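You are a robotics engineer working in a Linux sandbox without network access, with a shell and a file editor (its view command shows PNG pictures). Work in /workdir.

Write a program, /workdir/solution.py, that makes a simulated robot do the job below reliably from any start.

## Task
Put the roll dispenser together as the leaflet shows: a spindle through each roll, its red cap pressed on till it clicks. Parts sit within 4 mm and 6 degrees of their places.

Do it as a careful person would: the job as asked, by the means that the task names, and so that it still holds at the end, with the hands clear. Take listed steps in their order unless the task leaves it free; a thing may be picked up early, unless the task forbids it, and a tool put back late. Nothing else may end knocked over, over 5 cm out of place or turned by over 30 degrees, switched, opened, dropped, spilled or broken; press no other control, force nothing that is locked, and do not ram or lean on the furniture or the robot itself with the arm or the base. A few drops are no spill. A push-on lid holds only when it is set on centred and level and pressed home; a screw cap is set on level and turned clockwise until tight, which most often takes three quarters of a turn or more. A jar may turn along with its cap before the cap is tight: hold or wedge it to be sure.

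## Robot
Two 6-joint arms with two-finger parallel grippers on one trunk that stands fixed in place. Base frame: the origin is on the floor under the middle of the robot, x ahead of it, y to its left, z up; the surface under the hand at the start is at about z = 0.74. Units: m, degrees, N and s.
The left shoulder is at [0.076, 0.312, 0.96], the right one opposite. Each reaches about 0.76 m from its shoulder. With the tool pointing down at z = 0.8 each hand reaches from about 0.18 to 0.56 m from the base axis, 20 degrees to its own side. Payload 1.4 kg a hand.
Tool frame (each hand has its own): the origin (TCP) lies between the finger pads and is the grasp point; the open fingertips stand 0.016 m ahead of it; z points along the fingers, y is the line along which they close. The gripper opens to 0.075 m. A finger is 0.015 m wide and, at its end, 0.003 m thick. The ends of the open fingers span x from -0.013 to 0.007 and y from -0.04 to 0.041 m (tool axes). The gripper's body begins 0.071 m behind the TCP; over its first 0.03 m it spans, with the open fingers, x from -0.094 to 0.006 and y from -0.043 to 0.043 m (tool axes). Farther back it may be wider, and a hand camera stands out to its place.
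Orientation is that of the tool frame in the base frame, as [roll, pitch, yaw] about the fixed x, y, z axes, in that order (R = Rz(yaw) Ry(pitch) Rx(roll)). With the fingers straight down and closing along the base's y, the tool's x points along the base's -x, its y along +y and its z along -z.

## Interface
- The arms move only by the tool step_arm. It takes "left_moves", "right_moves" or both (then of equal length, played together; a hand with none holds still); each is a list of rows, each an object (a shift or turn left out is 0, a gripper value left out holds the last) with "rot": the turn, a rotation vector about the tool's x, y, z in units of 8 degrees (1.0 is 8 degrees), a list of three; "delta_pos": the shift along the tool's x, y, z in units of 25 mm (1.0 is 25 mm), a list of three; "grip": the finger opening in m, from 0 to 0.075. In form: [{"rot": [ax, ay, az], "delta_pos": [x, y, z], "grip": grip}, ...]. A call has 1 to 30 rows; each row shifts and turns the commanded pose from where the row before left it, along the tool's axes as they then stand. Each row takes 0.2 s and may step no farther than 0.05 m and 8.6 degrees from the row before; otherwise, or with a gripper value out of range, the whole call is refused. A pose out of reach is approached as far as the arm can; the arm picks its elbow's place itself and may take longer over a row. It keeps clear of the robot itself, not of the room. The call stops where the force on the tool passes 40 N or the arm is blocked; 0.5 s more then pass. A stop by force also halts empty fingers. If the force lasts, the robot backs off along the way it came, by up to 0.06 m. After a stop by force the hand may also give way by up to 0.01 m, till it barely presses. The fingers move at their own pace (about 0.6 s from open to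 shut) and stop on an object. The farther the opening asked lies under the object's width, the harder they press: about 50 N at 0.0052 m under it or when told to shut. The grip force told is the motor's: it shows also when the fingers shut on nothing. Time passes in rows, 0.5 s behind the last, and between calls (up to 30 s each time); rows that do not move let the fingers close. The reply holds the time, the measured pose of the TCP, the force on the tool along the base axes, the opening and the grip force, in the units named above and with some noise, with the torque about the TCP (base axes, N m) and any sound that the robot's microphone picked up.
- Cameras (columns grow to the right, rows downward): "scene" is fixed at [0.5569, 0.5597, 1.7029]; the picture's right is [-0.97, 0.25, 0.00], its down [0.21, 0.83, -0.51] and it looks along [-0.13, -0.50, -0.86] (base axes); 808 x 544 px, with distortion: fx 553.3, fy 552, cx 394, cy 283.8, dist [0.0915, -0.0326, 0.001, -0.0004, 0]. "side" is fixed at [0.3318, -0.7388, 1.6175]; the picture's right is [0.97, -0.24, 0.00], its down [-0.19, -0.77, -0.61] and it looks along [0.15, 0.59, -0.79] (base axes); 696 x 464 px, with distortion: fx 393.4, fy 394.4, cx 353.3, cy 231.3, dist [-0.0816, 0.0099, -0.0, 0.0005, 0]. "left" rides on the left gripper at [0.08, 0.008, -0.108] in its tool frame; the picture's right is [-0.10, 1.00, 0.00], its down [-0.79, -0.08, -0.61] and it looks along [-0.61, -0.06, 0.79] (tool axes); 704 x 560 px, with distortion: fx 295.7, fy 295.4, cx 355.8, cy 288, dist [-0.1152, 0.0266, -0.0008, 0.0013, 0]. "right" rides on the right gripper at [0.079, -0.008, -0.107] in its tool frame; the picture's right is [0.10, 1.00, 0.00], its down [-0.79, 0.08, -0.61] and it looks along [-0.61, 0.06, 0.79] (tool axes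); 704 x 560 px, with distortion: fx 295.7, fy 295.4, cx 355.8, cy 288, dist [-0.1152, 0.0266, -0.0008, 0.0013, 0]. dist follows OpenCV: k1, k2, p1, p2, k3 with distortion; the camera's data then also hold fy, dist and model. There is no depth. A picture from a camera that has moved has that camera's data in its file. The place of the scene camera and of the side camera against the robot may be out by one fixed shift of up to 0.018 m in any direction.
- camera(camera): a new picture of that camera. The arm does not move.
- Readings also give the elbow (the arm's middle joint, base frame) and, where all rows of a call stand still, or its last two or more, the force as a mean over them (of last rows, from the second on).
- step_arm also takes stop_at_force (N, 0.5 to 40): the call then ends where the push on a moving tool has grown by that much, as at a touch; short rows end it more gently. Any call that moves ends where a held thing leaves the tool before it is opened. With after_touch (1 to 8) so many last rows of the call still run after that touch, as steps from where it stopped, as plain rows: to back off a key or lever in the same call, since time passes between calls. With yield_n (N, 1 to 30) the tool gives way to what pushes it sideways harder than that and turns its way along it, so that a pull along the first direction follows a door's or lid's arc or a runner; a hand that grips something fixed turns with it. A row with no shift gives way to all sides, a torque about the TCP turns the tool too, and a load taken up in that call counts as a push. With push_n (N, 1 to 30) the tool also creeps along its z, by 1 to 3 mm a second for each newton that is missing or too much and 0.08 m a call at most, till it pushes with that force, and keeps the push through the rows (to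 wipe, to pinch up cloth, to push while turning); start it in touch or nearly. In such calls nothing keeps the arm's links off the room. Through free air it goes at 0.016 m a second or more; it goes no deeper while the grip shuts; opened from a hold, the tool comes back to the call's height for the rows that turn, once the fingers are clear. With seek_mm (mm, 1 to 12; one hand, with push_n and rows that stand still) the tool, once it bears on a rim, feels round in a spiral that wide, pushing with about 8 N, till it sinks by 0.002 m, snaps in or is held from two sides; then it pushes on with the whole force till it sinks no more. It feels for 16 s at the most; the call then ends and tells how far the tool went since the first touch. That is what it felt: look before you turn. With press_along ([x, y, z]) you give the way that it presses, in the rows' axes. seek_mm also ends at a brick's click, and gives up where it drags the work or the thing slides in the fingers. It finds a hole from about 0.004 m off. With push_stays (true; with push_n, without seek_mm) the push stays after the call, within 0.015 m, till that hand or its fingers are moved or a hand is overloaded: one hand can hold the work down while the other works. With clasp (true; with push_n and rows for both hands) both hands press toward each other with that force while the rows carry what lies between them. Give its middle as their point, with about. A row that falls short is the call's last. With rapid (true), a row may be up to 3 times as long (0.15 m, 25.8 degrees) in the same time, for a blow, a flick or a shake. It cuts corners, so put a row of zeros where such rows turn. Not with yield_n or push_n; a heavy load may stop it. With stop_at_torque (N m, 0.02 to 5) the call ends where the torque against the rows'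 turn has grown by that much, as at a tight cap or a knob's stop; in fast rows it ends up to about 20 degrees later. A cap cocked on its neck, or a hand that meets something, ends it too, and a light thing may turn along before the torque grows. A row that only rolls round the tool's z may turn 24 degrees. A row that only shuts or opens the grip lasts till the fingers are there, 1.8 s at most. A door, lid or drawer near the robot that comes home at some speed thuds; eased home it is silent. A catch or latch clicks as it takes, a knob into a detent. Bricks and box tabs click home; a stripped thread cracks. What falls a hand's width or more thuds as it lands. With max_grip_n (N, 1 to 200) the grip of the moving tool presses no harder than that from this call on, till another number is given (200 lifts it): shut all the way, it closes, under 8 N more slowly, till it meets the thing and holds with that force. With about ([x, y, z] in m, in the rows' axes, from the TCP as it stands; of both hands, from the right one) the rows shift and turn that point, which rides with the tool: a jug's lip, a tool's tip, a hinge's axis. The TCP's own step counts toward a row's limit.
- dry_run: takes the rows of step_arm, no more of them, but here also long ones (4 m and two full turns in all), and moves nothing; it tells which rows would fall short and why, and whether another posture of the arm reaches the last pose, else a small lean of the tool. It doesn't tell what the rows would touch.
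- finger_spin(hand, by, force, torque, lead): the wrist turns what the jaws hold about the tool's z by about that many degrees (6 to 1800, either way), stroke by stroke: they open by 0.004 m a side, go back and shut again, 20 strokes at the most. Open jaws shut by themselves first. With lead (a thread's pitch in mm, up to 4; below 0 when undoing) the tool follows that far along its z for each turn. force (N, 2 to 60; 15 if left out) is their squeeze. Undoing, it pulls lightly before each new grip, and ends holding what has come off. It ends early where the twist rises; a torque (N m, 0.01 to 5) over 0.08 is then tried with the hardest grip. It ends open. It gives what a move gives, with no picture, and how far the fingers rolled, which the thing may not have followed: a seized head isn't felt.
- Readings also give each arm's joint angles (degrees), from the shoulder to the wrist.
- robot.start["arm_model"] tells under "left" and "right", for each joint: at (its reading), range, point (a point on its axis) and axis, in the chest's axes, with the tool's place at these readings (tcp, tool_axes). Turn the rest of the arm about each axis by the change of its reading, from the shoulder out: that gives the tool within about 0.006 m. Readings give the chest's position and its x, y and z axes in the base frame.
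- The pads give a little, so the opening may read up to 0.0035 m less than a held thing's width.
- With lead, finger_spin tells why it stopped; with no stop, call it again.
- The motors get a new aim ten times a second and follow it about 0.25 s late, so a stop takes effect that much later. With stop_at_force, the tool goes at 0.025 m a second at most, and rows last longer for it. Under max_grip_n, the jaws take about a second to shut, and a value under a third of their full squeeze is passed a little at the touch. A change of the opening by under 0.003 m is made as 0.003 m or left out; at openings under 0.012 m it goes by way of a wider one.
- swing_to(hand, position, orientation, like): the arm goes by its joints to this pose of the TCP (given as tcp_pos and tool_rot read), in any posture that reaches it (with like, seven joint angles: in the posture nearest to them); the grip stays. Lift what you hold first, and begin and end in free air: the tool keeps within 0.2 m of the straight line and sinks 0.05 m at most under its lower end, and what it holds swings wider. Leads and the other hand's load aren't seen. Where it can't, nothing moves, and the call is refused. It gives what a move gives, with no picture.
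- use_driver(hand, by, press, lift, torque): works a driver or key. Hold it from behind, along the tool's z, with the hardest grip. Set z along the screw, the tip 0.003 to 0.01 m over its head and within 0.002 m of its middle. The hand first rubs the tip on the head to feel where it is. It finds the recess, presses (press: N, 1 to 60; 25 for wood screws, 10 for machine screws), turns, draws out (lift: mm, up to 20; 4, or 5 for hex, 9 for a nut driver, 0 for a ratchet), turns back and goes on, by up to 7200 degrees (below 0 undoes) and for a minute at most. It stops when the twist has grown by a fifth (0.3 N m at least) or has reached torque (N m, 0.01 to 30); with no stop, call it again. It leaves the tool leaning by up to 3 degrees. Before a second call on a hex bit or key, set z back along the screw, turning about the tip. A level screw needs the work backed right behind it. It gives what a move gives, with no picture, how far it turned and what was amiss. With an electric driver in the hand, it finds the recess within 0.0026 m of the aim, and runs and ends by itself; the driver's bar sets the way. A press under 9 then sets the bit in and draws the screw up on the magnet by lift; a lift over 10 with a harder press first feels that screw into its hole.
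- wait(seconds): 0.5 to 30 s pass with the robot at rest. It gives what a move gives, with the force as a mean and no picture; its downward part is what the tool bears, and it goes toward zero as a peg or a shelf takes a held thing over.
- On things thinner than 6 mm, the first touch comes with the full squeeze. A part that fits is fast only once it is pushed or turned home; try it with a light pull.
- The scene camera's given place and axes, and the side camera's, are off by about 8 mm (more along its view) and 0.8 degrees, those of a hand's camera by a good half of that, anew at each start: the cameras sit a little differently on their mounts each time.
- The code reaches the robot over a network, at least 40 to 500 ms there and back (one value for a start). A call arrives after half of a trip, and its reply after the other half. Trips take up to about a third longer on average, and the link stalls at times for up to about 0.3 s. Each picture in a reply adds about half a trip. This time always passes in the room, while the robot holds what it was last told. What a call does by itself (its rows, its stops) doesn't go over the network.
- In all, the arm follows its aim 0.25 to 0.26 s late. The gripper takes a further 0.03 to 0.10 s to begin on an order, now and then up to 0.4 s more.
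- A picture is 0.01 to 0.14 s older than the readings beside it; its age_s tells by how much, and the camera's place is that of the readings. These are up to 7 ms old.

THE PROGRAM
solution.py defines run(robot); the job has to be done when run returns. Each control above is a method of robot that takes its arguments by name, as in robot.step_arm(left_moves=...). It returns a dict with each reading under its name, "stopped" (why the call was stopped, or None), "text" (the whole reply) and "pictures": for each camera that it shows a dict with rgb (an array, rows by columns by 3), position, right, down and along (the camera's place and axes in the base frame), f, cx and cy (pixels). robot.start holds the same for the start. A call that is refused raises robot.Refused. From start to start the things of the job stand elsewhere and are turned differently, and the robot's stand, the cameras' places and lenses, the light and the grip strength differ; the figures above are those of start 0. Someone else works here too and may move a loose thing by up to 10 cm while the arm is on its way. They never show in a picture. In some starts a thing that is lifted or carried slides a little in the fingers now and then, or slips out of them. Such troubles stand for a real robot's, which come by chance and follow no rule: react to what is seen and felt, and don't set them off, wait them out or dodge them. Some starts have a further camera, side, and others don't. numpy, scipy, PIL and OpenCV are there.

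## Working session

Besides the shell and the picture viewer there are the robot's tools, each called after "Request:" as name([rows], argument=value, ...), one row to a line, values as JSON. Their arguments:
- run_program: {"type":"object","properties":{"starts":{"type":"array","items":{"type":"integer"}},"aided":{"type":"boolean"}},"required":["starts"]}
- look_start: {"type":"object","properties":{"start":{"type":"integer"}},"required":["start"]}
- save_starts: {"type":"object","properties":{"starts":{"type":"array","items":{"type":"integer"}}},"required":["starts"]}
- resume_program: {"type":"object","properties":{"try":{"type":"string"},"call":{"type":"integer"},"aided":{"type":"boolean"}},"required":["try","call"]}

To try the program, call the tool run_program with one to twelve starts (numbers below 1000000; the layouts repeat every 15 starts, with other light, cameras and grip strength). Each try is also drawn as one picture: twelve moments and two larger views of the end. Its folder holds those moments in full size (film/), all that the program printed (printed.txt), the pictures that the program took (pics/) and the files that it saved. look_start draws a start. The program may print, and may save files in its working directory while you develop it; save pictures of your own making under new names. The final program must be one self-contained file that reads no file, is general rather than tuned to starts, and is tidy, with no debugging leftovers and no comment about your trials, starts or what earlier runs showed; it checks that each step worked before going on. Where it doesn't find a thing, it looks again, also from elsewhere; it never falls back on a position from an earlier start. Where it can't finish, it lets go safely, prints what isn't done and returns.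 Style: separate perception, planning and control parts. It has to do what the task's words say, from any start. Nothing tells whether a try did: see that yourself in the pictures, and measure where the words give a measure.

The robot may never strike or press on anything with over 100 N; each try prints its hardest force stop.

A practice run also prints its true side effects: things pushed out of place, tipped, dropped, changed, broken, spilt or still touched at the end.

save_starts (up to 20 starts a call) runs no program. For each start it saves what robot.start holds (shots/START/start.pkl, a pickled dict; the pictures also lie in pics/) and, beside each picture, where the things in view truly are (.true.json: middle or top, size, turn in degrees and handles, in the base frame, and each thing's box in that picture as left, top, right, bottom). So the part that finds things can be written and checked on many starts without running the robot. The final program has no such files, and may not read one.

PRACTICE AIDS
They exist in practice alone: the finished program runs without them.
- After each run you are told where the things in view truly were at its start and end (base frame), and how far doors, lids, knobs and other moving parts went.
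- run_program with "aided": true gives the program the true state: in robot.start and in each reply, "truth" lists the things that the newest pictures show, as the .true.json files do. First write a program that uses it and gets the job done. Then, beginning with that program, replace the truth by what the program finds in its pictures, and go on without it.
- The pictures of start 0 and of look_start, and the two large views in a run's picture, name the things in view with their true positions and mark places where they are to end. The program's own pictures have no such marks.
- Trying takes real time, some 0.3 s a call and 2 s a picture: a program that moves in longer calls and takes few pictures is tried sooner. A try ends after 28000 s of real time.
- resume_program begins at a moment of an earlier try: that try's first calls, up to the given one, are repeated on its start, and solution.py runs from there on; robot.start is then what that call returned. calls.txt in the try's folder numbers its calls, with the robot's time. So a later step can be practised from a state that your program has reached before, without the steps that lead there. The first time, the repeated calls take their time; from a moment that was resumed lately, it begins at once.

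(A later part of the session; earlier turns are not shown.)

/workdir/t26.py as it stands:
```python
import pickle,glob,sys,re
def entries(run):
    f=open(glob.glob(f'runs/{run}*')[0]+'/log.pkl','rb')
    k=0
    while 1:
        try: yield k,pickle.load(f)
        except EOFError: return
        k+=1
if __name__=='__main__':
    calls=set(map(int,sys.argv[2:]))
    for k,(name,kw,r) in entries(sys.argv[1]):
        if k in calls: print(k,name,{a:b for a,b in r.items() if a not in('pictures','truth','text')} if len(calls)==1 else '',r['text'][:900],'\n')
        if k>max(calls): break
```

Request:
run_program(starts=[31,38,55,41,42,44], aided=true)

```text
start 31: the program ran to its end; ended at 161 s after 68 calls; force stops 0; side effects: none; picture: runs/015_start31/film.png
truly, at the start (base frame, m): dispenser frame middle [0.512, 0.25, 0.769], turned -85.0 degrees; baking paper refill middle [0.25, 0.682, 0.762], turned -90.0 degrees; cling film refill middle [0.271, 0.342, 0.762], turned 72.0 degrees; food bag refill middle [0.561, 0.514, 0.762], turned -73.0 degrees; spindle middle [0.299, -0.072, 0.761], turned 32.0 degrees; spindle middle [0.35, -0.04, 0.761], turned 32.0 degrees; spindle middle [0.401, -0.008, 0.761], turned 32.0 degrees; guide bar middle [0.511, -0.253, 0.751], turned -14.0 degrees; end cap middle [0.378, 0.642, 0.754], turned 11.0 degrees; end cap middle [0.5, 0.701, 0.754], turned -4.0 degrees; end cap middle [0.444, 0.674, 0.754], turned -19.0 degrees; spindle rest middle [0.344, -0.031, 0.752], turned -58.0 degrees
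truly, at the end (base frame, m): dispenser frame middle [0.478, 0.3, 0.769], turned -107.0 degrees; baking paper refill middle [0.25, 0.682, 0.762], turned -90.0 degrees; cling film refill middle [0.271, 0.342, 0.762], turned 72.0 degrees; food bag refill middle [0.901, 0.619, 0.762], turned -80.0 degrees; spindle middle [0.299, -0.072, 0.761], turned 32.0 degrees; spindle middle [0.35, -0.04, 0.761], turned 32.0 degrees; spindle middle [0.401, -0.008, 0.761], turned 32.0 degrees; guide bar middle [0.511, -0.253, 0.751], turned -14.0 degrees; end cap middle [0.378, 0.642, 0.754], turned 11.0 degrees; end cap middle [0.5, 0.701, 0.754], turned -4.0 degrees; end cap middle [0.444, 0.674, 0.754], turned -19.0 degrees; foil sample middle [0.248, -0.549, 0.751], turned -2.0 degrees; paper sample middle [0.423, -0.554, 0.751], turned 3.0 degrees; sample box inner wall middle [0.338, -0.669, 0.741], turned to -0.0 degrees (shut 90.0, open 0.0); sample box wall top middle [0.338, -0.7, 0.741], turned to -0.0 degrees (shut 90.0, open 0.0); sample box front wall middle [0.338, -0.731, 0.741], turned to -0.0 degrees (shut 90.0, open 0.0)
truly, parts that move: sample box inner wall turns from 90 (shut) to 0 (open) degrees: -0 at the start, -0 to -0 on the way, -0 at the end; sample box front wall turns from 90 (shut) to 0 (open) degrees: -0 at the start, -0 to -0 on the way, -0 at the end; sample box right front ear turns from 90 (shut) to 0 (open) degrees: -0 at the start, -0 to -0 on the way, -0 at the end; sample box wall top turns from 90 (shut) to 0 (open) degrees: -0 at the start, -0 to -0 on the way, -0 at the end
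  call 41
Trying again: the green roll is no longer in the left hand
  call 46
Trying again: the green roll is out of reach
  call 50
Trying again: the green roll is out of reach
  call 54
Trying again: the green roll is out of reach
  call 58
Trying again: the green roll is out of reach
  call 62
Trying again: the green roll is out of reach
Not done: laying in the green roll, laying in the white roll, laying in the brown roll, fitting spindle 1, fitting spindle 2, fitting spindle 3, fitting cap 1, fitting cap 2, fitting cap 3, fitting the guide bar

start 38: the program ran to its end; ended at 689 s after 426 calls; force stops 1, the hardest at 46 N; side effects: none; picture: runs/015_start38/film.png
truly, at the start (base frame, m): dispenser frame middle [0.545, 0.224, 0.769], turned 93.0 degrees; baking paper refill middle [0.258, 0.46, 0.762], turned -85.0 degrees; cling film refill middle [0.637, 0.514, 0.762], turned 4.0 degrees; food bag refill middle [0.358, 0.303, 0.762], turned -103.0 degrees; spindle middle [0.383, -0.034, 0.761], turned -31.0 degrees; spindle middle [0.435, -0.065, 0.761], turned -31.0 degrees; spindle middle [0.486, -0.096, 0.761], turned -31.0 degrees; guide bar middle [0.635, -0.317, 0.751], turned 23.0 degrees; end cap middle [0.514, 0.628, 0.754], turned -15.0 degrees; end cap middle [0.452, 0.619, 0.754], turned 19.0 degrees; end cap middle [0.398, 0.606, 0.754], turned 23.0 degrees; spindle rest middle [0.44, -0.055, 0.752], turned -121.0 degrees
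truly, at the end (base frame, m): dispenser frame middle [0.379, 0.301, 0.769], turned -83.0 degrees; baking paper refill middle [0.335, 0.296, 0.776], turned 97.0 degrees; cling film refill middle [0.394, 0.304, 0.776], turned -82.0 degrees; food bag refill middle [0.455, 0.312, 0.776], turned -83.0 degrees; spindle middle [0.336, 0.291, 0.776], turned 7.0 degrees; spindle middle [0.395, 0.298, 0.776], turned 7.0 degrees; spindle middle [0.454, 0.305, 0.776], turned -173.0 degrees; guide bar middle [0.635, -0.317, 0.751], turned 23.0 degrees; end cap middle [0.315, 0.032, 0.754], turned 121.0 degrees; end cap middle [0.378, 0.428, 0.776], turned 7.0 degrees; end cap middle [0.438, 0.435, 0.776], turned 7.0 degrees; foil sample middle [0.298, -0.599, 0.751], turned -2.0 degrees; paper sample middle [0.473, -0.604, 0.751], turned 3.0 degrees; sample box inner wall middle [0.388, -0.719, 0.741], turned to -0.0 degrees (shut 90.0, open 0.0); sample box wall top middle [0.388, -0.75, 0.741], turned to -0.0 degrees (shut 90.0, open 0.0); sample box right front ear middle [0.251, -0.782, 0.741], turned to -0.0 degrees (shut 90.0, open 0.0)
truly, parts that move: sample box inner wall turns from 90 (shut) to 0 (open) degrees: -0 at the start, -0 to -0 on the way, -0 at the end; sample box wall top turns from 90 (shut) to 0 (open) degrees: -0 at the start, -0 to -0 on the way, -0 at the end; sample box right front ear turns from 90 (shut) to 0 (open) degrees: -0 at the start, -0 to -0 on the way, -0 at the end
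  call 318
Trying again: the right hand has no clear way
  call 337
Trying again: the right hand has no clear way
  call 355
Trying again: the right hand has no clear way
  call 373
Trying again: the right hand has no clear way
  call 394
Trying again: the right hand has no clear way
  call 412
Trying again: the right hand has no clear way
Not done: fitting cap 3, fitting the guide bar

start 55: the program ran to its end; ended at 663 s after 419 calls; force stops 1, the hardest at 45 N; side effects: none; picture: runs/015_start55/film.png
truly, at the start (base frame, m): dispenser frame middle [0.453, 0.291, 0.769], turned -1.0 degrees; baking paper refill middle [0.514, 0.548, 0.762], turned -84.0 degrees; cling film refill middle [0.685, 0.565, 0.762], turned 178.0 degrees; food bag refill middle [0.371, 0.569, 0.762], turned 38.0 degrees; spindle middle [0.331, 0.006, 0.761], turned -15.0 degrees; spindle middle [0.389, -0.01, 0.761], turned -15.0 degrees; spindle middle [0.447, -0.025, 0.761], turned -15.0 degrees; guide bar middle [0.616, -0.249, 0.751], turned -17.0 degrees; end cap middle [0.331, 0.69, 0.754], turned 30.0 degrees; end cap middle [0.521, 0.765, 0.754], turned -18.0 degrees; end cap middle [0.597, 0.634, 0.754], turned -19.0 degrees; spindle rest middle [0.391, 0.001, 0.752], turned -105.0 degrees
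truly, at the end (base frame, m): dispenser frame middle [0.349, 0.339, 0.769], turned -90.0 degrees; baking paper refill middle [0.305, 0.339, 0.776], turned 90.0 degrees; cling film refill middle [0.366, 0.34, 0.776], turned 90.0 degrees; food bag refill middle [0.425, 0.339, 0.776], turned -90.0 degrees; spindle middle [0.305, 0.335, 0.776], turned 0.0 degrees; spindle middle [0.365, 0.335, 0.776], turned 0.0 degrees; spindle middle [0.425, 0.335, 0.776], turned 180.0 degrees; guide bar middle [0.26, 0.34, 0.765], turned 90.0 degrees; end cap middle [0.305, 0.466, 0.776], turned 0.0 degrees; end cap middle [0.365, 0.466, 0.776], turned 180.0 degrees; end cap middle [0.425, 0.466, 0.776], turned 0.0 degrees; foil sample middle [0.298, -0.499, 0.751], turned -2.0 degrees; paper sample middle [0.473, -0.504, 0.751], turned 3.0 degrees; sample box inner wall middle [0.388, -0.619, 0.741], turned to -0.0 degrees (shut 90.0, open 0.0); sample box wall top middle [0.388, -0.65, 0.741], turned to -0.0 degrees (shut 90.0, open 0.0); sample box right front ear middle [0.251, -0.682, 0.741], turned to -0.0 degrees (shut 90.0, open 0.0)
truly, parts that move: sample box inner wall turns from 90 (shut) to 0 (open) degrees: -0 at the start, -0 to -0 on the way, -0 at the end; sample box right front ear turns from 90 (shut) to 0 (open) degrees: -0 at the start, -0 to -0 on the way, -0 at the end; sample box front wall turns from 90 (shut) to 0 (open) degrees: -0 at the start, -0 to -0 on the way, -0 at the end; sample box wall top turns from 90 (shut) to 0 (open) degrees: -0 at the start, -0 to -0 on the way, -0 at the end; sample box left front ear turns from 90 (shut) to 0 (open) degrees: -0 at the start, -0 to -0 on the way, -0 at the end
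The dispenser is put together.

start 41: the program ran to its end; ended at 555 s after 333 calls; force stops 0; side effects: none; picture: runs/015_start41/film.png
truly, at the start (base frame, m): dispenser frame middle [0.528, -0.159, 0.769], turned -87.0 degrees; baking paper refill middle [0.482, 0.08, 0.762], turned -84.0 degrees; cling film refill middle [0.633, 0.162, 0.762], turned 90.0 degrees; food bag refill middle [0.335, -0.189, 0.762], turned 77.0 degrees; spindle middle [0.506, -0.433, 0.761], turned 3.0 degrees; spindle middle [0.566, -0.43, 0.761], turned 3.0 degrees; spindle middle [0.626, -0.427, 0.761], turned 3.0 degrees; guide bar middle [0.6, -0.674, 0.751], turned 161.0 degrees; end cap middle [0.375, 0.197, 0.754], turned -29.0 degrees; end cap middle [0.39, 0.294, 0.754], turned 37.0 degrees; end cap middle [0.384, 0.1, 0.754], turned 1.0 degrees; red label screen middle [0.457, 0.625, 0.746], turned -85.0 degrees; yellow label screen middle [0.542, 0.647, 0.746], turned -93.0 degrees
truly, at the end (base frame, m): dispenser frame middle [0.326, -0.196, 0.769], turned -102.0 degrees; baking paper refill middle [0.284, -0.187, 0.776], turned -102.0 degrees; cling film refill middle [0.343, -0.2, 0.776], turned 78.0 degrees; food bag refill middle [0.4, -0.213, 0.776], turned 78.0 degrees; spindle middle [0.4, -0.216, 0.776], turned -12.0 degrees; spindle middle [0.341, -0.203, 0.776], turned -12.0 degrees; spindle middle [0.283, -0.191, 0.776], turned -12.0 degrees; guide bar middle [0.239, -0.178, 0.765], turned -102.0 degrees; end cap middle [0.427, -0.088, 0.776], turned -12.0 degrees; end cap middle [0.31, -0.063, 0.776], turned -12.0 degrees; end cap middle [0.368, -0.075, 0.776], turned -12.0 degrees; red label screen middle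 [0.457, 0.625, 0.746], turned -85.0 degrees; spindle rest middle [0.566, -0.419, 0.752], turned -87.0 degrees; yellow label screen middle [0.542, 0.647, 0.746], turned -93.0 degrees
truly, parts that move: sample box inner wall turns from 90 (shut) to 0 (open) degrees: -0 at the start, -0 to -0 on the way, -0 at the end
The dispenser is put together.

start 42: the program ran to its end; ended at 754 s after 470 calls; force stops 0; side effects: none; picture: runs/015_start42/film.png
truly, at the start (base frame, m): dispenser frame middle [0.576, 0.028, 0.769], turned -95.0 degrees; baking paper refill middle [0.384, 0.378, 0.762], turned 0.0 degrees; cling film refill middle [0.682, 0.309, 0.762], turned 104.0 degrees; food bag refill middle [0.378, 0.253, 0.762], turned -143.0 degrees; spindle middle [0.447, -0.279, 0.761], turned 17.0 degrees; spindle middle [0.504, -0.261, 0.761], turned 17.0 degrees; spindle middle [0.562, -0.243, 0.761], turned 17.0 degrees; guide bar middle [0.5, -0.525, 0.751], turned 24.0 degrees; end cap middle [0.404, 0.445, 0.754], turned -14.0 degrees; end cap middle [0.564, 0.512, 0.754], turned 15.0 degrees; end cap middle [0.528, 0.459, 0.754], turned 32.0 degrees; spindle rest middle [0.501, -0.251, 0.752], turned -73.0 degrees
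truly, at the end (base frame, m): dispenser frame middle [0.477, 0.09, 0.769], turned -76.0 degrees; baking paper refill middle [0.435, 0.079, 0.776], turned -76.0 degrees; cling film refill middle [0.493, 0.094, 0.776], turned -76.0 degrees; food bag refill middle [0.551, 0.11, 0.776], turned 104.0 degrees; spindle middle [0.551, 0.105, 0.776], turned -166.0 degrees; spindle middle [0.436, 0.075, 0.776], turned 14.0 degrees; spindle middle [0.493, 0.09, 0.776], turned 14.0 degrees; guide bar middle [0.559, -0.274, 0.767], turned 77.0 degrees; end cap middle [0.52, 0.232, 0.776], turned 14.0 degrees; end cap middle [0.461, 0.217, 0.776], turned 14.0 degrees; end cap middle [0.403, 0.202, 0.776], turned 14.0 degrees; spindle rest middle [0.501, -0.247, 0.752], turned -71.0 degrees; foil sample middle [0.348, -0.749, 0.751], turned -2.0 degrees
truly, parts that move: sample box inner wall turns from 90 (shut) to 0 (open) degrees: -0 at the start, -0 to -0 on the way, -0 at the end; sample box wall top turns from 90 (shut) to 0 (open) degrees: -0 at the start, -0 to -0 on the way, -0 at the end
  call 77
Trying again: the brown roll is no longer in the left hand
  call 365
Trying again: the bar is no longer in the right hand
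  call 386
Trying again: the bar is nowhere to be seen
  call 407
Trying again: the bar is nowhere to be seen
  call 428
Trying again: the bar is nowhere to be seen
  call 449
Trying again: the bar is nowhere to be seen
Traceback (most recent call last):
  File "solution.py", line 2189, in fetch
    hand = self.take(name, *FITTING[name], targets)
  File "solution.py", line 2157, in take
    ready = self.approach(name, plan)
  File "solution.py", line 2136, in approach
    self.need(name, 'frame')
    ~~~~~~~~~^^^^^^^^^^^^^^^
  File "solution.py", line 2117, in need
    self.find(name)
    ~~~~~~~~~^^^^^^
  File "solution.py", line 2112, in find
    raise Trouble(f'the {name} is nowhere to be seen')
<run_path>.Trouble: the bar is nowhere to be seen

During handling of the above exception, another exception occurred:

Traceback (most recent call last):
  File "solution.py", line 2789, in run
    try: job.run()
         ~~~~~~~^^
  File "solution.py", line 2311, in run
    worked = self.attempt(step.work)
  File "solution.py", line 2326, in attempt
    self.recover(trouble)
    ~~~~~~~~~~~~^^^^^^^^^
  File "solution.py", line 2786, in limited
    if count[0] > MOST_TROUBLES: say('TROUBLE', trouble); raise Enough(str(trouble))
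                                                          ^^^^^^^^^^^^^^^^^^^^^^^^^^
<run_path>.Enough: the bar is nowhere to be seen

start 44: the program ran to its end; ended at 614 s after 404 calls; force stops 0; side effects: none; picture: runs/015_start44/film.png
truly, at the start (base frame, m): dispenser frame middle [0.553, -0.21, 0.769], turned -97.0 degrees; baking paper refill middle [0.493, 0.047, 0.762], turned -107.0 degrees; cling film refill middle [0.694, 0.127, 0.762], turned -113.0 degrees; food bag refill middle [0.34, -0.191, 0.762], turned -67.0 degrees; spindle middle [0.41, -0.535, 0.761], turned 30.0 degrees; spindle middle [0.462, -0.504, 0.761], turned 30.0 degrees; spindle middle [0.514, -0.474, 0.761], turned 30.0 degrees; guide bar middle [0.525, -0.737, 0.751], turned 20.0 degrees; end cap middle [0.427, 0.182, 0.754], turned 27.0 degrees; end cap middle [0.484, 0.297, 0.754], turned 29.0 degrees; end cap middle [0.397, 0.096, 0.754], turned -15.0 degrees; red label screen middle [0.457, 0.575, 0.746], turned -85.0 degrees; yellow label screen middle [0.542, 0.597, 0.746], turned -93.0 degrees; spindle rest middle [0.456, -0.495, 0.752], turned -60.0 degrees
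truly, at the end (base frame, m): dispenser frame middle [0.33, -0.16, 0.769], turned -101.0 degrees; baking paper refill middle [0.287, -0.152, 0.776], turned -101.0 degrees; cling film refill middle [0.345, -0.164, 0.776], turned 79.0 degrees; food bag refill middle [0.406, -0.173, 0.776], turned 79.0 degrees; spindle middle [0.344, -0.167, 0.776], turned -11.0 degrees; spindle middle [0.287, -0.156, 0.776], turned -10.0 degrees; spindle middle [0.404, -0.178, 0.776], turned -10.0 degrees; guide bar middle [0.243, -0.143, 0.765], turned -101.0 degrees; end cap middle [0.368, -0.038, 0.776], turned -10.0 degrees; end cap middle [0.311, -0.027, 0.776], turned -10.0 degrees; end cap middle [0.428, -0.049, 0.776], turned -10.0 degrees; spindle rest middle [0.456, -0.495, 0.752], turned -60.0 degrees; red label screen middle [0.457, 0.575, 0.746], turned -85.0 degrees; yellow label screen middle [0.542, 0.597, 0.746], turned -93.0 degrees
truly, parts that move: sample box inner wall turns from 90 (shut) to 0 (open) degrees: -0 at the start, -0 to -0 on the way, -0 at the end; sample box wall top turns from 90 (shut) to 0 (open) degrees: -0 at the start, -0 to -0 on the way, -0 at the end
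The dispenser is put together.
```

```bash
cd /workdir && for s in 31 38 55 41 42 44; do echo "--- $s"; grep -n "====\|TROUBLE\|END" runs/015_start$s/trace.txt | cut -c1-170; done | head -150
```

```text
--- 31
17:==== place_frame() after call 16 t41
18:==== place_frame() after call 16 t41
33:==== seat_roll(0,) after call 30 t74
44:TROUBLE the green roll is no longer in the left hand ['attempt', 'method', 'seat_roll', 'line_up', 'go', 'travel', 'play', 'play', 'check_loads']
50:==== seat_roll(0,) after call 46 t101
51:TROUBLE the green roll is out of reach ['attempt', 'method', 'seat_roll', 'fetch', 'shift', 'hook']
56:==== seat_roll(0,) after call 50 t111
57:TROUBLE the green roll is out of reach ['attempt', 'method', 'seat_roll', 'fetch', 'shift', 'hook']
62:==== seat_roll(0,) after call 54 t121
63:TROUBLE the green roll is out of reach ['attempt', 'method', 'seat_roll', 'fetch', 'shift', 'hook']
68:==== seat_roll(0,) after call 58 t132
69:TROUBLE the green roll is out of reach ['attempt', 'method', 'seat_roll', 'fetch', 'shift', 'hook']
74:==== seat_roll(0,) after call 62 t143
75:TROUBLE the green roll is out of reach ['attempt', 'method', 'seat_roll', 'fetch', 'shift', 'hook']
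82:END 68 leaflet:(688,231,740/-94) frame:1,1,0/0 rest:(345,-31,740/-58) green:5,1,0/0 white:0,0,0/0 brown:0,2,0/0 bar:1,-2,0/0 s1:0,0,-1/0 s2:1,0,1/-1 s3:1,-1,-1/-1 c1:2
--- 38
17:==== place_frame() after call 16 t40
18:==== place_frame() after call 16 t40
32:==== place_frame() after call 29 t77
47:==== place_frame() after call 43 t102
63:==== place_frame() after call 59 t134
79:==== seat_roll(0,) after call 74 t161
98:==== seat_roll(1,) after call 92 t186
120:==== seat_roll(2,) after call 113 t215
139:==== fit_spindle() after call 131 t240
165:==== adjust('white roll', 1, 0.0) after call 156 t277
176:==== fit_spindle() after call 166 t294
206:==== fit_spindle() after call 195 t338
240:==== fit_cap() after call 228 t386
275:==== fit_cap() after call 259 t433
314:==== fit_cap() after call 291 t473
342:TROUBLE the right hand has no clear way ['attempt', 'method', 'fit_cap', 'hold_knob', 'approach', 'go']
356:==== fit_cap() after call 331 t528
363:TROUBLE the right hand has no clear way ['attempt', 'method', 'fit_cap', 'hold_knob', 'approach', 'go']
376:==== fit_cap() after call 349 t559
383:TROUBLE the right hand has no clear way ['attempt', 'method', 'fit_cap', 'hold_knob', 'approach', 'go']
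396:==== fit_cap() after call 367 t589
403:TROUBLE the right hand has no clear way ['attempt', 'method', 'fit_cap', 'hold_knob', 'approach', 'go']
416:==== fit_cap() after call 385 t619
426:TROUBLE the right hand has no clear way ['attempt', 'method', 'fit_cap', 'hold_knob', 'approach', 'go']
439:==== fit_cap() after call 406 t655
446:TROUBLE the right hand has no clear way ['attempt', 'method', 'fit_cap', 'hold_knob', 'approach', 'go']
461:END 426 leaflet:(740,129,741/-80) frame:-1,-3,0/-1 rest:(434,-58,740/-122) green:0,-4,0/-1 white:1,-2,0/-1 brown:0,-2,1/-1 bar:-9,-10,0/-1 s1:0,-3,2/-1 s2:0,-4,0/-1 s
--- 55
17:==== place_frame() after call 16 t42
18:==== place_frame() after call 16 t42
36:==== seat_roll(0,) after call 34 t80
53:==== seat_roll(1,) after call 50 t102
84:==== seat_roll(2,) after call 80 t151
100:==== fit_spindle() after call 95 t175
135:==== fit_spindle() after call 129 t224
166:==== adjust('white roll', 1, 0.0) after call 159 t267
177:==== fit_spindle() after call 169 t286
229:==== adjust('green roll', 0, 0.0) after call 220 t362
241:==== adjust('white roll', 1, 0.0) after call 231 t384
252:==== fit_cap() after call 241 t401
289:==== fit_cap() after call 272 t447
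345:==== fit_cap() after call 321 t520
401:==== fit_bar() after call 372 t593
442:==== inspect() after call 412 t652
450:END 419 leaflet:(672,287,741/-89) frame:3,0,0/0 rest:(397,0,740/-105) green:4,1,0/0 white:4,-1,0/0 brown:4,-1,0/0 bar:4,0,0/0 s1:4,1,-1/0 s2:4,2,0/0 s3:4,1,0/-180 c1:
--- 41
17:==== place_frame() after call 16 t36
18:==== place_frame() after call 16 t36
32:==== place_frame() after call 29 t72
49:==== seat_roll(0,) after call 45 t98
67:==== seat_roll(1,) after call 62 t126
85:==== seat_roll(2,) after call 79 t155
103:==== fit_spindle() after call 96 t185
135:==== fit_spindle() after call 127 t236
168:==== fit_spindle() after call 159 t290
196:==== fit_cap() after call 186 t330
238:==== fit_cap() after call 222 t381
274:==== adjust('white roll', 1, 0.0) after call 250 t419
286:==== fit_cap() after call 261 t440
322:==== fit_bar() after call 290 t482
359:==== inspect() after call 326 t537
367:END 333 leaflet:(740,-228,740/-83) frame:7,-2,0/0 rest:8,-1,0/0 green:7,0,0/0 white:6,-1,0/0 brown:6,-1,1/0 bar:7,-1,0/0 s1:7,0,2/0 s2:5,-1,0/1 s3:6,0,0/0 c1:5,-2,-2/
--- 42
17:==== place_frame() after call 16 t41
18:==== place_frame() after call 16 t41
32:==== seat_roll(0,) after call 29 t73
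50:==== seat_roll(1,) after call 46 t100
73:==== seat_roll(2,) after call 68 t136
82:TROUBLE the brown roll is no longer in the left hand ['attempt', 'method', 'seat_roll', 'fetch', 'lift', 'line', 'play', 'play', 'check_loads']
90:==== seat_roll(2,) after call 84 t159
107:==== fit_spindle() after call 100 t185
146:==== fit_spindle() after call 138 t239
205:==== adjust('white roll', 1, 0.0) after call 196 t321
219:==== fit_spindle() after call 209 t343
254:==== adjust('spindle 1', 0, 0.002) after call 243 t391
267:==== fit_cap() after call 255 t410
303:==== fit_cap() after call 285 t456
347:==== fit_cap() after call 320 t503
387:==== fit_bar() after call 354 t549
398:TROUBLE the bar is no longer in the right hand ['attempt', 'method', 'fit_bar', 'line_up', 'go', 'travel', 'play', 'play', 'check_loads']
404:==== fit_bar() after call 370 t576
421:TROUBLE the bar is nowhere to be seen ['attempt', 'method', 'fit_bar', 'fetch', 'take', 'approach', 'need', 'find']
427:==== fit_bar() after call 391 t617
444:TROUBLE the bar is nowhere to be seen ['attempt', 'method', 'fit_bar', 'fetch', 'take', 'approach', 'need', 'find']
450:==== fit_bar() after call 412 t657
467:TROUBLE the bar is nowhere to be seen ['attempt', 'method', 'fit_bar', 'fetch', 'take', 'approach', 'need', 'find']
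473:==== fit_bar() after call 433 t690
490:TROUBLE the bar is nowhere to be seen ['attempt', 'method', 'fit_bar', 'fetch', 'take', 'approach', 'need', 'find']
496:==== fit_bar() after call 454 t724
513:TROUBLE the bar is nowhere to be seen
549:    if count[0] > MOST_TROUBLES: say('TROUBLE', trouble); raise Enough(str(trouble))
553:END 470 leaflet:(765,-52,741/-95) frame:-4,-7,0/-1 rest:-8,-7,0/-1 green:-3,-8,1/-1 white:-3,-7,0/-1 brown:-4,-6,0/-1 bar:- s1:-3,-8,-1/179 s2:-4,-5,0/0 s3:-4,-7,0/-1
--- 44
17:==== place_frame() after call 16 t35
18:==== place_frame() after call 16 t35
32:==== place_frame() after call 29 t67
48:==== seat_roll(0,) after call 44 t92
65:==== seat_roll(1,) after call 60 t120
88:==== adjust('green roll', 0, 0.0) after call 82 t156
99:==== adjust('white roll', 1, 0.0) after call 92 t172
112:==== seat_roll(2,) after call 104 t185
132:==== fit_spindle() after call 123 t213
164:==== fit_spindle() after call 154 t255
212:==== fit_spindle() after call 201 t320
267:==== fit_cap() after call 255 t396
303:==== adjust('brown roll', 2, 0.0) after call 285 t436
315:==== fit_cap() after call 296 t456
350:==== fit_cap() after call 325 t497
391:==== fit_bar() after call 358 t540
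431:==== inspect() after call 397 t597
439:END 404 leaflet:(715,-329,740/-90) frame:8,1,1/0 rest:8,0,0/0 green:7,1,0/0 white:7,1,0/0 brown:8,1,1/0 bar:7,2,0/0 s1:9,2,1/0 s2:7,3,1/-1 s3:8,2,0/0 c1:8,2,-1/-1 c2:
```

```bash
cd /workdir && sed -n 33,50p runs/015_start31/trace.txt | cut -c1-260; echo; sed -n 73,92p runs/015_start42/trace.txt | cut -c1-260; sed -n 387,404p runs/015_start42/trace.txt | cut -c1-260; python3 t26.py 015_start31 39 40 41 | cut -c1-1200
```

```text
==== seat_roll(0,) after call 30 t74
  31 t80 approach>go>travel L n17 at[547 515 837] F[-1  0  0] w57.9 lead[0 0 0 0 0 0] push0   
32 LOOK left by approach 1.2s frame:0,0,0/0 green:2,1,0/-1 brown:1,2,0/0 c1:3,1,0/0
  33 t83 take>close_in>line L n3 at[557 512 798] F[-4 -2  0] w57.9 lead[ 0  0  1 -1  0  0] push0   
  34 t84 take>close_in>line L n3 at[561 516 769] F[-2 -1  1] w57.9 lead[ 0 -1  2 -2  0  0] push0   
  35 t86 close_in>settle>line L n1 at[561 514 765] F[ 3  3 -1] w57.9 lead[ 0 -1  1 -1  0  0] push0   
  36 t86 close_in>settle>line L n1 at[563 515 771] F[ 1  0 -1] w57.9 lead[ 0 -1  2 -1  0  0] push0   
  37 t88 close_in>settle>line L n1 at[560 514 770] F[4 3 0] w57.9 lead[ 0 -1  1  0  0  0] push0   
  38 t90 take>close_in>grip L n1 at[561 515 772] F[ 0  0 -1] w44.5 lead[ 0 -1  1 -1  0  0] push0   
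  39 t91 fetch>lift>line L n5 at[559 515 826] F[-2 -1 -3] w44.5 lead[ 0 -1  0  0  0  0] push0 on frame [-154.1   66.7   75.4] [-304.6  -32.    75.1]  
  41 t96 line_up>go>travel L n30 at[537 470 883] F[ 0  0 -1] w0.0 lead[0 0 0 0 0 0] push0   
TROUBLE the green roll is no longer in the left hand ['attempt', 'method', 'seat_roll', 'line_up', 'go', 'travel', 'play', 'play', 'check_loads']
  42 t97 clear_hands>empty_hand>exert L n1 at[537 470 883] F[0 0 0] w0.0 lead[0 0 0 0 0 0] push0   
  43 t98 clear_hands>empty_hand>exert R n1 at[ 270 -422  968] F[-1  0  0] w75.0 lead[1 0 0 0 0 0] push0   
  44 t101 clear_hands>park>travel L n11 at[271 423 967] F[3 1 1] w0.0 lead[-1  0  0  1  0  1] push0   
45 LOOK scene by recover 1.3s frame:1,0,0/0 rest:(344,-31,740/-58) green:5,0,0/0 white:0,0,0/0 brown:0,2,0/0 bar:1,-2,0/0 s1:0,0,0/0 s2:1,0,1/-1 s3:1,-1,-1/-1 c1:2,2,0/0 c2:1,2,-1/0 c3:1,1,0/1
46 LOOK side by recover 3.2s frame:1,0,0/0 green:5,1,0/0 white:0,0,0/0 brown:0,2,0/0 c1:2,2,0/0 c2:1,2,-1/0 c3:1,1,0/1
==== seat_roll(0,) after call 46 t101

==== seat_roll(2,) after call 68 t136
  69 t140 approach>go>travel L n10 at[382 373 835] F[3 0 0] w57.8 lead[0 0 0 0 0 0] push0   
70 LOOK left by approach 1.9s frame:-5,-6,0/-1 green:-3,-8,-1/-1 white:-4,-7,0/-1 brown:5,-1,0/-2 c3:2,-4,0/-1
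  71 t144 approach>go>travel L n3 at[312 344 836] F[2 0 0] w57.8 lead[0 0 0 0 0 1] push0   
72 LOOK left by approach 1.2s frame:-5,-6,0/-1 green:-3,-8,0/0 white:-4,-7,0/-1 brown:0,-3,0/-1
  73 t147 take>close_in>line L n3 at[306 340 801] F[1 0 2] w57.8 lead[0 1 0 0 0 0] push0   
  74 t148 take>close_in>line L n3 at[306 340 770] F[0 0 2] w57.8 lead[ 0  1 -1  0  0  0] push0   
  75 t150 take>close_in>grip L n1 at[306 340 769] F[0 0 1] w43.5 lead[0 0 0 0 0 0] push0   
  77 t153 fetch>lift>line L n5 at[307 340 813] F[ 0  0 -1] w0.0 lead[0 0 0 0 0 0] push0   
TROUBLE the brown roll is no longer in the left hand ['attempt', 'method', 'seat_roll', 'fetch', 'lift', 'line', 'play', 'play', 'check_loads']
  78 t154 clear_hands>empty_hand>exert L n1 at[307 340 813] F[2 0 1] w0.0 lead[0 0 0 0 0 0] push0   
  79 t155 empty_hand>let_go>grip L n1 at[307 340 813] F[0 0 0] w42.1 lead[0 0 0 0 0 0] push0   
  80 t156 let_go>back_off>line L n5 at[306 340 877] F[ 0  0 -1] w42.1 lead[0 0 0 0 0 0] push0   
  81 t157 clear_hands>empty_hand>exert R n1 at[ 272 -420  970] F[0 0 0] w75.1 lead[0 0 0 0 0 1] push0   
  82 t159 clear_hands>park>travel L n4 at[271 418 969] F[-2  0 -2] w42.1 lead[ 1  0  0  0  0 -1] push0   
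83 LOOK scene by recover 1.5s frame:-4,-6,0/0 rest:-9,-9,0/-1 green:-2,-8,0/0 white:-3,-7,0/0 brown:0,-3,0/-1 bar:-11,-9,0/-1 s1:-7,-11,0/-1 s2:-7,-12,-1/-1 s3:-6,-10,2/-1 c1:4,-5,0/0 c2:3,-5,0/0 c3:1,-4,0/-1
84 LOOK side by recover 1.0s frame:-3,-6,0/-1 rest:-9,-9,0/-1 green:-2,-8,0/0 white:-2,-7,0/-1 brown:0,-2,0/-1 bar:-11,-10,0/-1 s1:-7,-9,1/0 s2:-7,-10,0/0 s3:-7,-12,-1/-1 c1:4,-5,0/0 c2:3,-5,0/0 c3:1,-4,0/-1
==== seat_roll(2,) after call 84 t159
  85 t164 approach>go>travel L n5 at[304 341 837] F[0 0 1] w58.1 lead[0 1 0 0 0 1] push0   
86 LOOK left by approach 1.1s frame:-3,-6,0/0 green:-2,-8,0/0 white:-2,-7,0/0 brown:0,-3,0/-1
==== fit_bar() after call 354 t549
  355 t555 approach>go>travel R n17 at[ 465 -542  823] F[ 3 -2  0] w35.9 lead[ 0  0  0 -1  0  0] push0   
356 LOOK right by approach 1.3s frame:-4,-7,0/-1 rest:-8,-8,0/-1 green:-3,-8,-1/-1 white:-3,-7,0/-1 bar:-12,-9,0/-1 s1:-3,-7,0/179 s2:-4,-5,0/-1 s3:-4,-7,0/-1
  357 t558 take>close_in>line R n3 at[ 476 -541  794] F[-3  1  1] w35.9 lead[0 0 0 0 0 0] push0   
  358 t558 close_in>settle>line R n1 at[ 478 -539  790] F[-3  1  0] w35.9 lead[0 0 0 0 0 0] push0   
  359 t560 take>close_in>line R n3 at[ 482 -536  763] F[-1  0  0] w35.9 lead[0 0 0 0 0 0] push0   
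  360 t561 close_in>settle>line R n1 at[ 485 -536  762] F[-3  1  1] w35.9 lead[0 0 0 0 0 0] push0   
  361 t562 take>close_in>grip R n1 at[ 486 -536  762] F[ 2 -2  2] w19.2 lead[0 0 0 0 0 0] push0   
  362 t563 fetch>lift>line R n5 at[ 485 -533  818] F[ 0  0 -2] w19.2 lead[ 0  0 -1  1  0  0] push0   
  363 t567 go>park>travel L n16 at[270 422 968] F[3 1 0] w41.6 lead[0 0 0 0 0 0] push0   
  365 t572 line_up>go>travel R n19 at[ 536 -233  847] F[0 1 0] w0.0 lead[0 0 0 0 0 0] push0   
TROUBLE the bar is no longer in the right hand ['attempt', 'method', 'fit_bar', 'line_up', 'go', 'travel', 'play', 'play', 'check_loads']
  366 t572 clear_hands>empty_hand>exert L n1 at[270 422 968] F[1 0 0] w41.6 lead[0 0 0 0 0 0] push0   
  367 t573 clear_hands>empty_hand>exert R n1 at[ 536 -232  847] F[0 0 0] w0.0 lead[0 0 0 0 0 0] push0   
  368 t576 clear_hands>park>travel R n10 at[ 271 -420  970] F[ 2 -1  1] w0.0 lead[0 0 0 0 0 0] push0   
369 LOOK scene by recover 1.4s frame:-4,-6,0/-1 rest:-9,-8,0/-1 green:-3,-8,0/-1 white:-3,-7,0/-1 brown:-4,-6,-1/0 s1:-3,-8,0/179 s2:-3,-5,0/-1 s3:-4,-7,0/-1 c1:-2,-6,0/-1 c2:-2,-5,-1/-1 c3:-1,-7,-1/-1
370 LOOK side by recover 1.8s frame:-3,-6,0/-1 rest:-8,-8,0/-1 white:-3,-7,0/-1 brown:-3,-6,0/-1 c1:-1,-6,0/-1 c2:-1,-5,0/-1 c3:-1,-7,0/-1
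==== fit_bar() after call 370 t576
39 step_arm  time: 91.3
left_tcp_pos: [0.5576, 0.5165, 0.8247]
left_tool_rot: [-167.9, 0.6, -73.6]
left_wrist_force: [-1.7, -0.8, -3.0]
left_ft_torque: [-0.02, -0.06, 0.02]
left_width: 0.0445
left_finger_force: 16.2
left_joint angles: [-28.7, 60.4, 0.0, 50.3, 57.4, 88.0, 77.9]
left_elbow: [0.2789, 0.4199, 1.09]
right_tcp_pos: [0.27, -0.4196, 0.9664]
right_tool_rot: [179.8, 0.4, -178.9]
right_wrist_force: [0.7, 0.0, 0.5]
right_ft_torque: [0.0, 0.0, -0.01]
right_width: 0.075
right_finger_force: 0.0
right_joint angles: [-25.3, 1.7, 0.0, 105.9, 72.1, 89.6, -26.4]
right_elbow: [0.085, -0.312, 1.224]
left joints allow a turn about the tool's z of: [40.0, -30.0]
chest position: [0.0, 0.0002, 0.96]
chest axes: [[1.0, 0.0, 0.0], [0.0, 1.0, 0.0], [0.0, 0.0, 1.0]] 

40 step_arm  time: 93.8
left_tcp_pos: [0.5368, 0.472, 0.882]
left_tool_rot: [-169.3, 4.3, -96.6]
left_wrist_force: [-2.1, -0.2, -1.2]
left_ft_torque: [-0.01, -0.01, -0.02]
left_width: 0.0267
left_finger_force: 0.1
left_joint angles: [-24.7, 52.0, 0.0, 52.1, 64.5, 88.1, 58.5]
left_elbow: [0.267, 0.395, 1.1219]
right_tcp_pos: [0.27, -0.4196, 0.9664]
right_tool_rot: [179.8, 0.4, -178.9]
right_wrist_force: [0.3, -0.1, -0.9]
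right_ft_torque: [0.0, -0.03, -0.01]
right_width: 0.075
right_finger_force: 0.0
right_joint angles: [-25.3, 1.7, 0.0, 105.9, 72.1, 89.6, -26.4]
right_elbow: [0.085, -0.312, 1.224]
left joints allow a turn about the tool's z of: [180.0, -60.0]
chest position: [0.0, 0.0002, 0.96]
chest axes: [[1.0, 0.0, 0.0], [0.0, 1.0, 0.0], [0.0, 0.0, 1.0]]
stopped in row 5 (left hand): the held thing left the tool; the commanded pose is now the measured one 

41 wait  time: 95.6
left_tcp_pos: [0.5368, 0.4716, 0.8819]
left_tool_rot: [-169.3, 4.3, -96.6]
left_wrist_force: [-0.4, -0.4, -1.3]
left_mean force: [-0.01, 0.0, -0.01]
left_ft_torque: [0.02, 0.01, -0.01]
left_width: 0.0
left_finger_force: 0.0
left_joint angles: [-24.7, 52.0, 0.0, 52.2, 64.4, 88.1, 58.5]
left_elbow: [0.2671, 0.3952, 1.123]
right_tcp_pos: [0.2701, -0.4197, 0.9664]
right_tool_rot: [179.8, 0.4, -178.9]
right_wrist_force: [0.1, 0.7, -0.2]
right_mean force: [0.1, 0.17, -0.06]
right_ft_torque: [0.0, -0.01, 0.03]
right_width: 0.075
right_finger_force: 0.0
right_joint angles: [-25.3, 1.7, 0.0, 105.9, 72.1, 89.7, -26.3]
right_elbow: [0.085, -0.312, 1.224]
chest position: [0.0, 0.0002, 0.96]
chest axes: [[1.0, 0.0, 0.0], [0.0, 1.0, 0.0], [0.0, 0.0, 1.0]] 
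```

View /workdir/runs/015_start31/film.png

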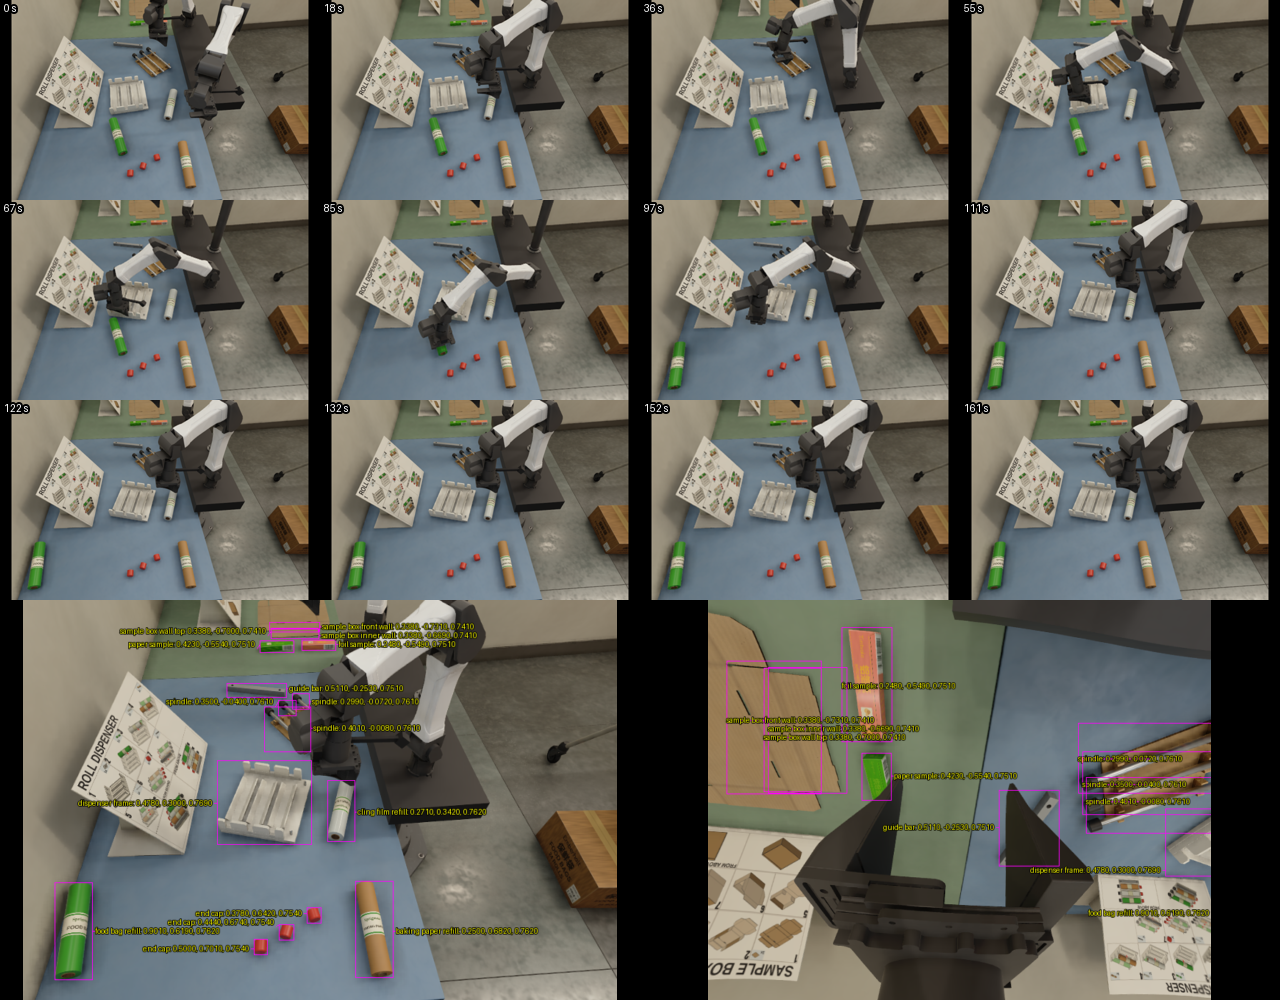

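```bash
cd /workdir && ls runs; grep -c "no longer in" runs/*/trace.txt; grep -B1 "TROUBLE.*no longer in" runs/*/trace.txt | cut -c1-260
```

```text
002_start4
003_start4
004_start2
005_start7
006_start7
007_start7
008_start13
009_start13
010_start13
010_start7
011_start15
011_start16
011_start17
011_start18
011_start19
011_start20
011_start23
011_start25
012_start30
012_start32
012_start33
012_start35
012_start36
012_start40
013_start32
014_start32
015_start31
015_start38
015_start41
015_start42
015_start44
015_start55
runs/008_start13/trace.txt:0
runs/009_start13/trace.txt:1
runs/010_start13/trace.txt:0
runs/010_start7/trace.txt:0
runs/011_start15/trace.txt:0
runs/011_start16/trace.txt:0
runs/011_start17/trace.txt:0
runs/011_start18/trace.txt:0
runs/011_start19/trace.txt:0
runs/011_start20/trace.txt:0
runs/011_start23/trace.txt:0
runs/011_start25/trace.txt:0
runs/012_start30/trace.txt:0
runs/012_start32/trace.txt:0
runs/012_start33/trace.txt:1
runs/012_start35/trace.txt:0
runs/012_start36/trace.txt:0
runs/012_start40/trace.txt:0
runs/015_start31/trace.txt:1
runs/015_start38/trace.txt:0
runs/015_start41/trace.txt:0
runs/015_start42/trace.txt:2
runs/015_start44/trace.txt:0
runs/015_start55/trace.txt:0
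runs/009_start13/trace.txt-  24 t53 method>place_frame>line L n20 at[463 173 854] F[ 2 -1  1] w0.0 lead[0 0 0 0 0 0] push0   
runs/009_start13/trace.txt:TROUBLE the frame is no longer in the left hand ['run', 'method', 'place_frame', 'line', 'play', 'play', 'check_loads']
--
runs/012_start33/trace.txt-  89 t153 fetch>lift>line L n5 at[488 336 829] F[ 0 -1  0] w5.7 lead[0 0 0 0 0 0] push0   
runs/012_start33/trace.txt:TROUBLE the brown roll is no longer in the left hand ['attempt', 'method', 'seat_roll', 'fetch', 'lift', 'line', 'play', 'play', 'check_loads']
--
runs/015_start31/trace.txt-  41 t96 line_up>go>travel L n30 at[537 470 883] F[ 0  0 -1] w0.0 lead[0 0 0 0 0 0] push0   
runs/015_start31/trace.txt:TROUBLE the green roll is no longer in the left hand ['attempt', 'method', 'seat_roll', 'line_up', 'go', 'travel', 'play', 'play', 'check_loads']
--
runs/015_start42/trace.txt-  77 t153 fetch>lift>line L n5 at[307 340 813] F[ 0  0 -1] w0.0 lead[0 0 0 0 0 0] push0   
runs/015_start42/trace.txt:TROUBLE the brown roll is no longer in the left hand ['attempt', 'method', 'seat_roll', 'fetch', 'lift', 'line', 'play', 'play', 'check_loads']
--
runs/015_start42/trace.txt-  365 t572 line_up>go>travel R n19 at[ 536 -233  847] F[0 1 0] w0.0 lead[0 0 0 0 0 0] push0   
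runs/015_start42/trace.txt:TROUBLE the bar is no longer in the right hand ['attempt', 'method', 'fit_bar', 'line_up', 'go', 'travel', 'play', 'play', 'check_loads']
```

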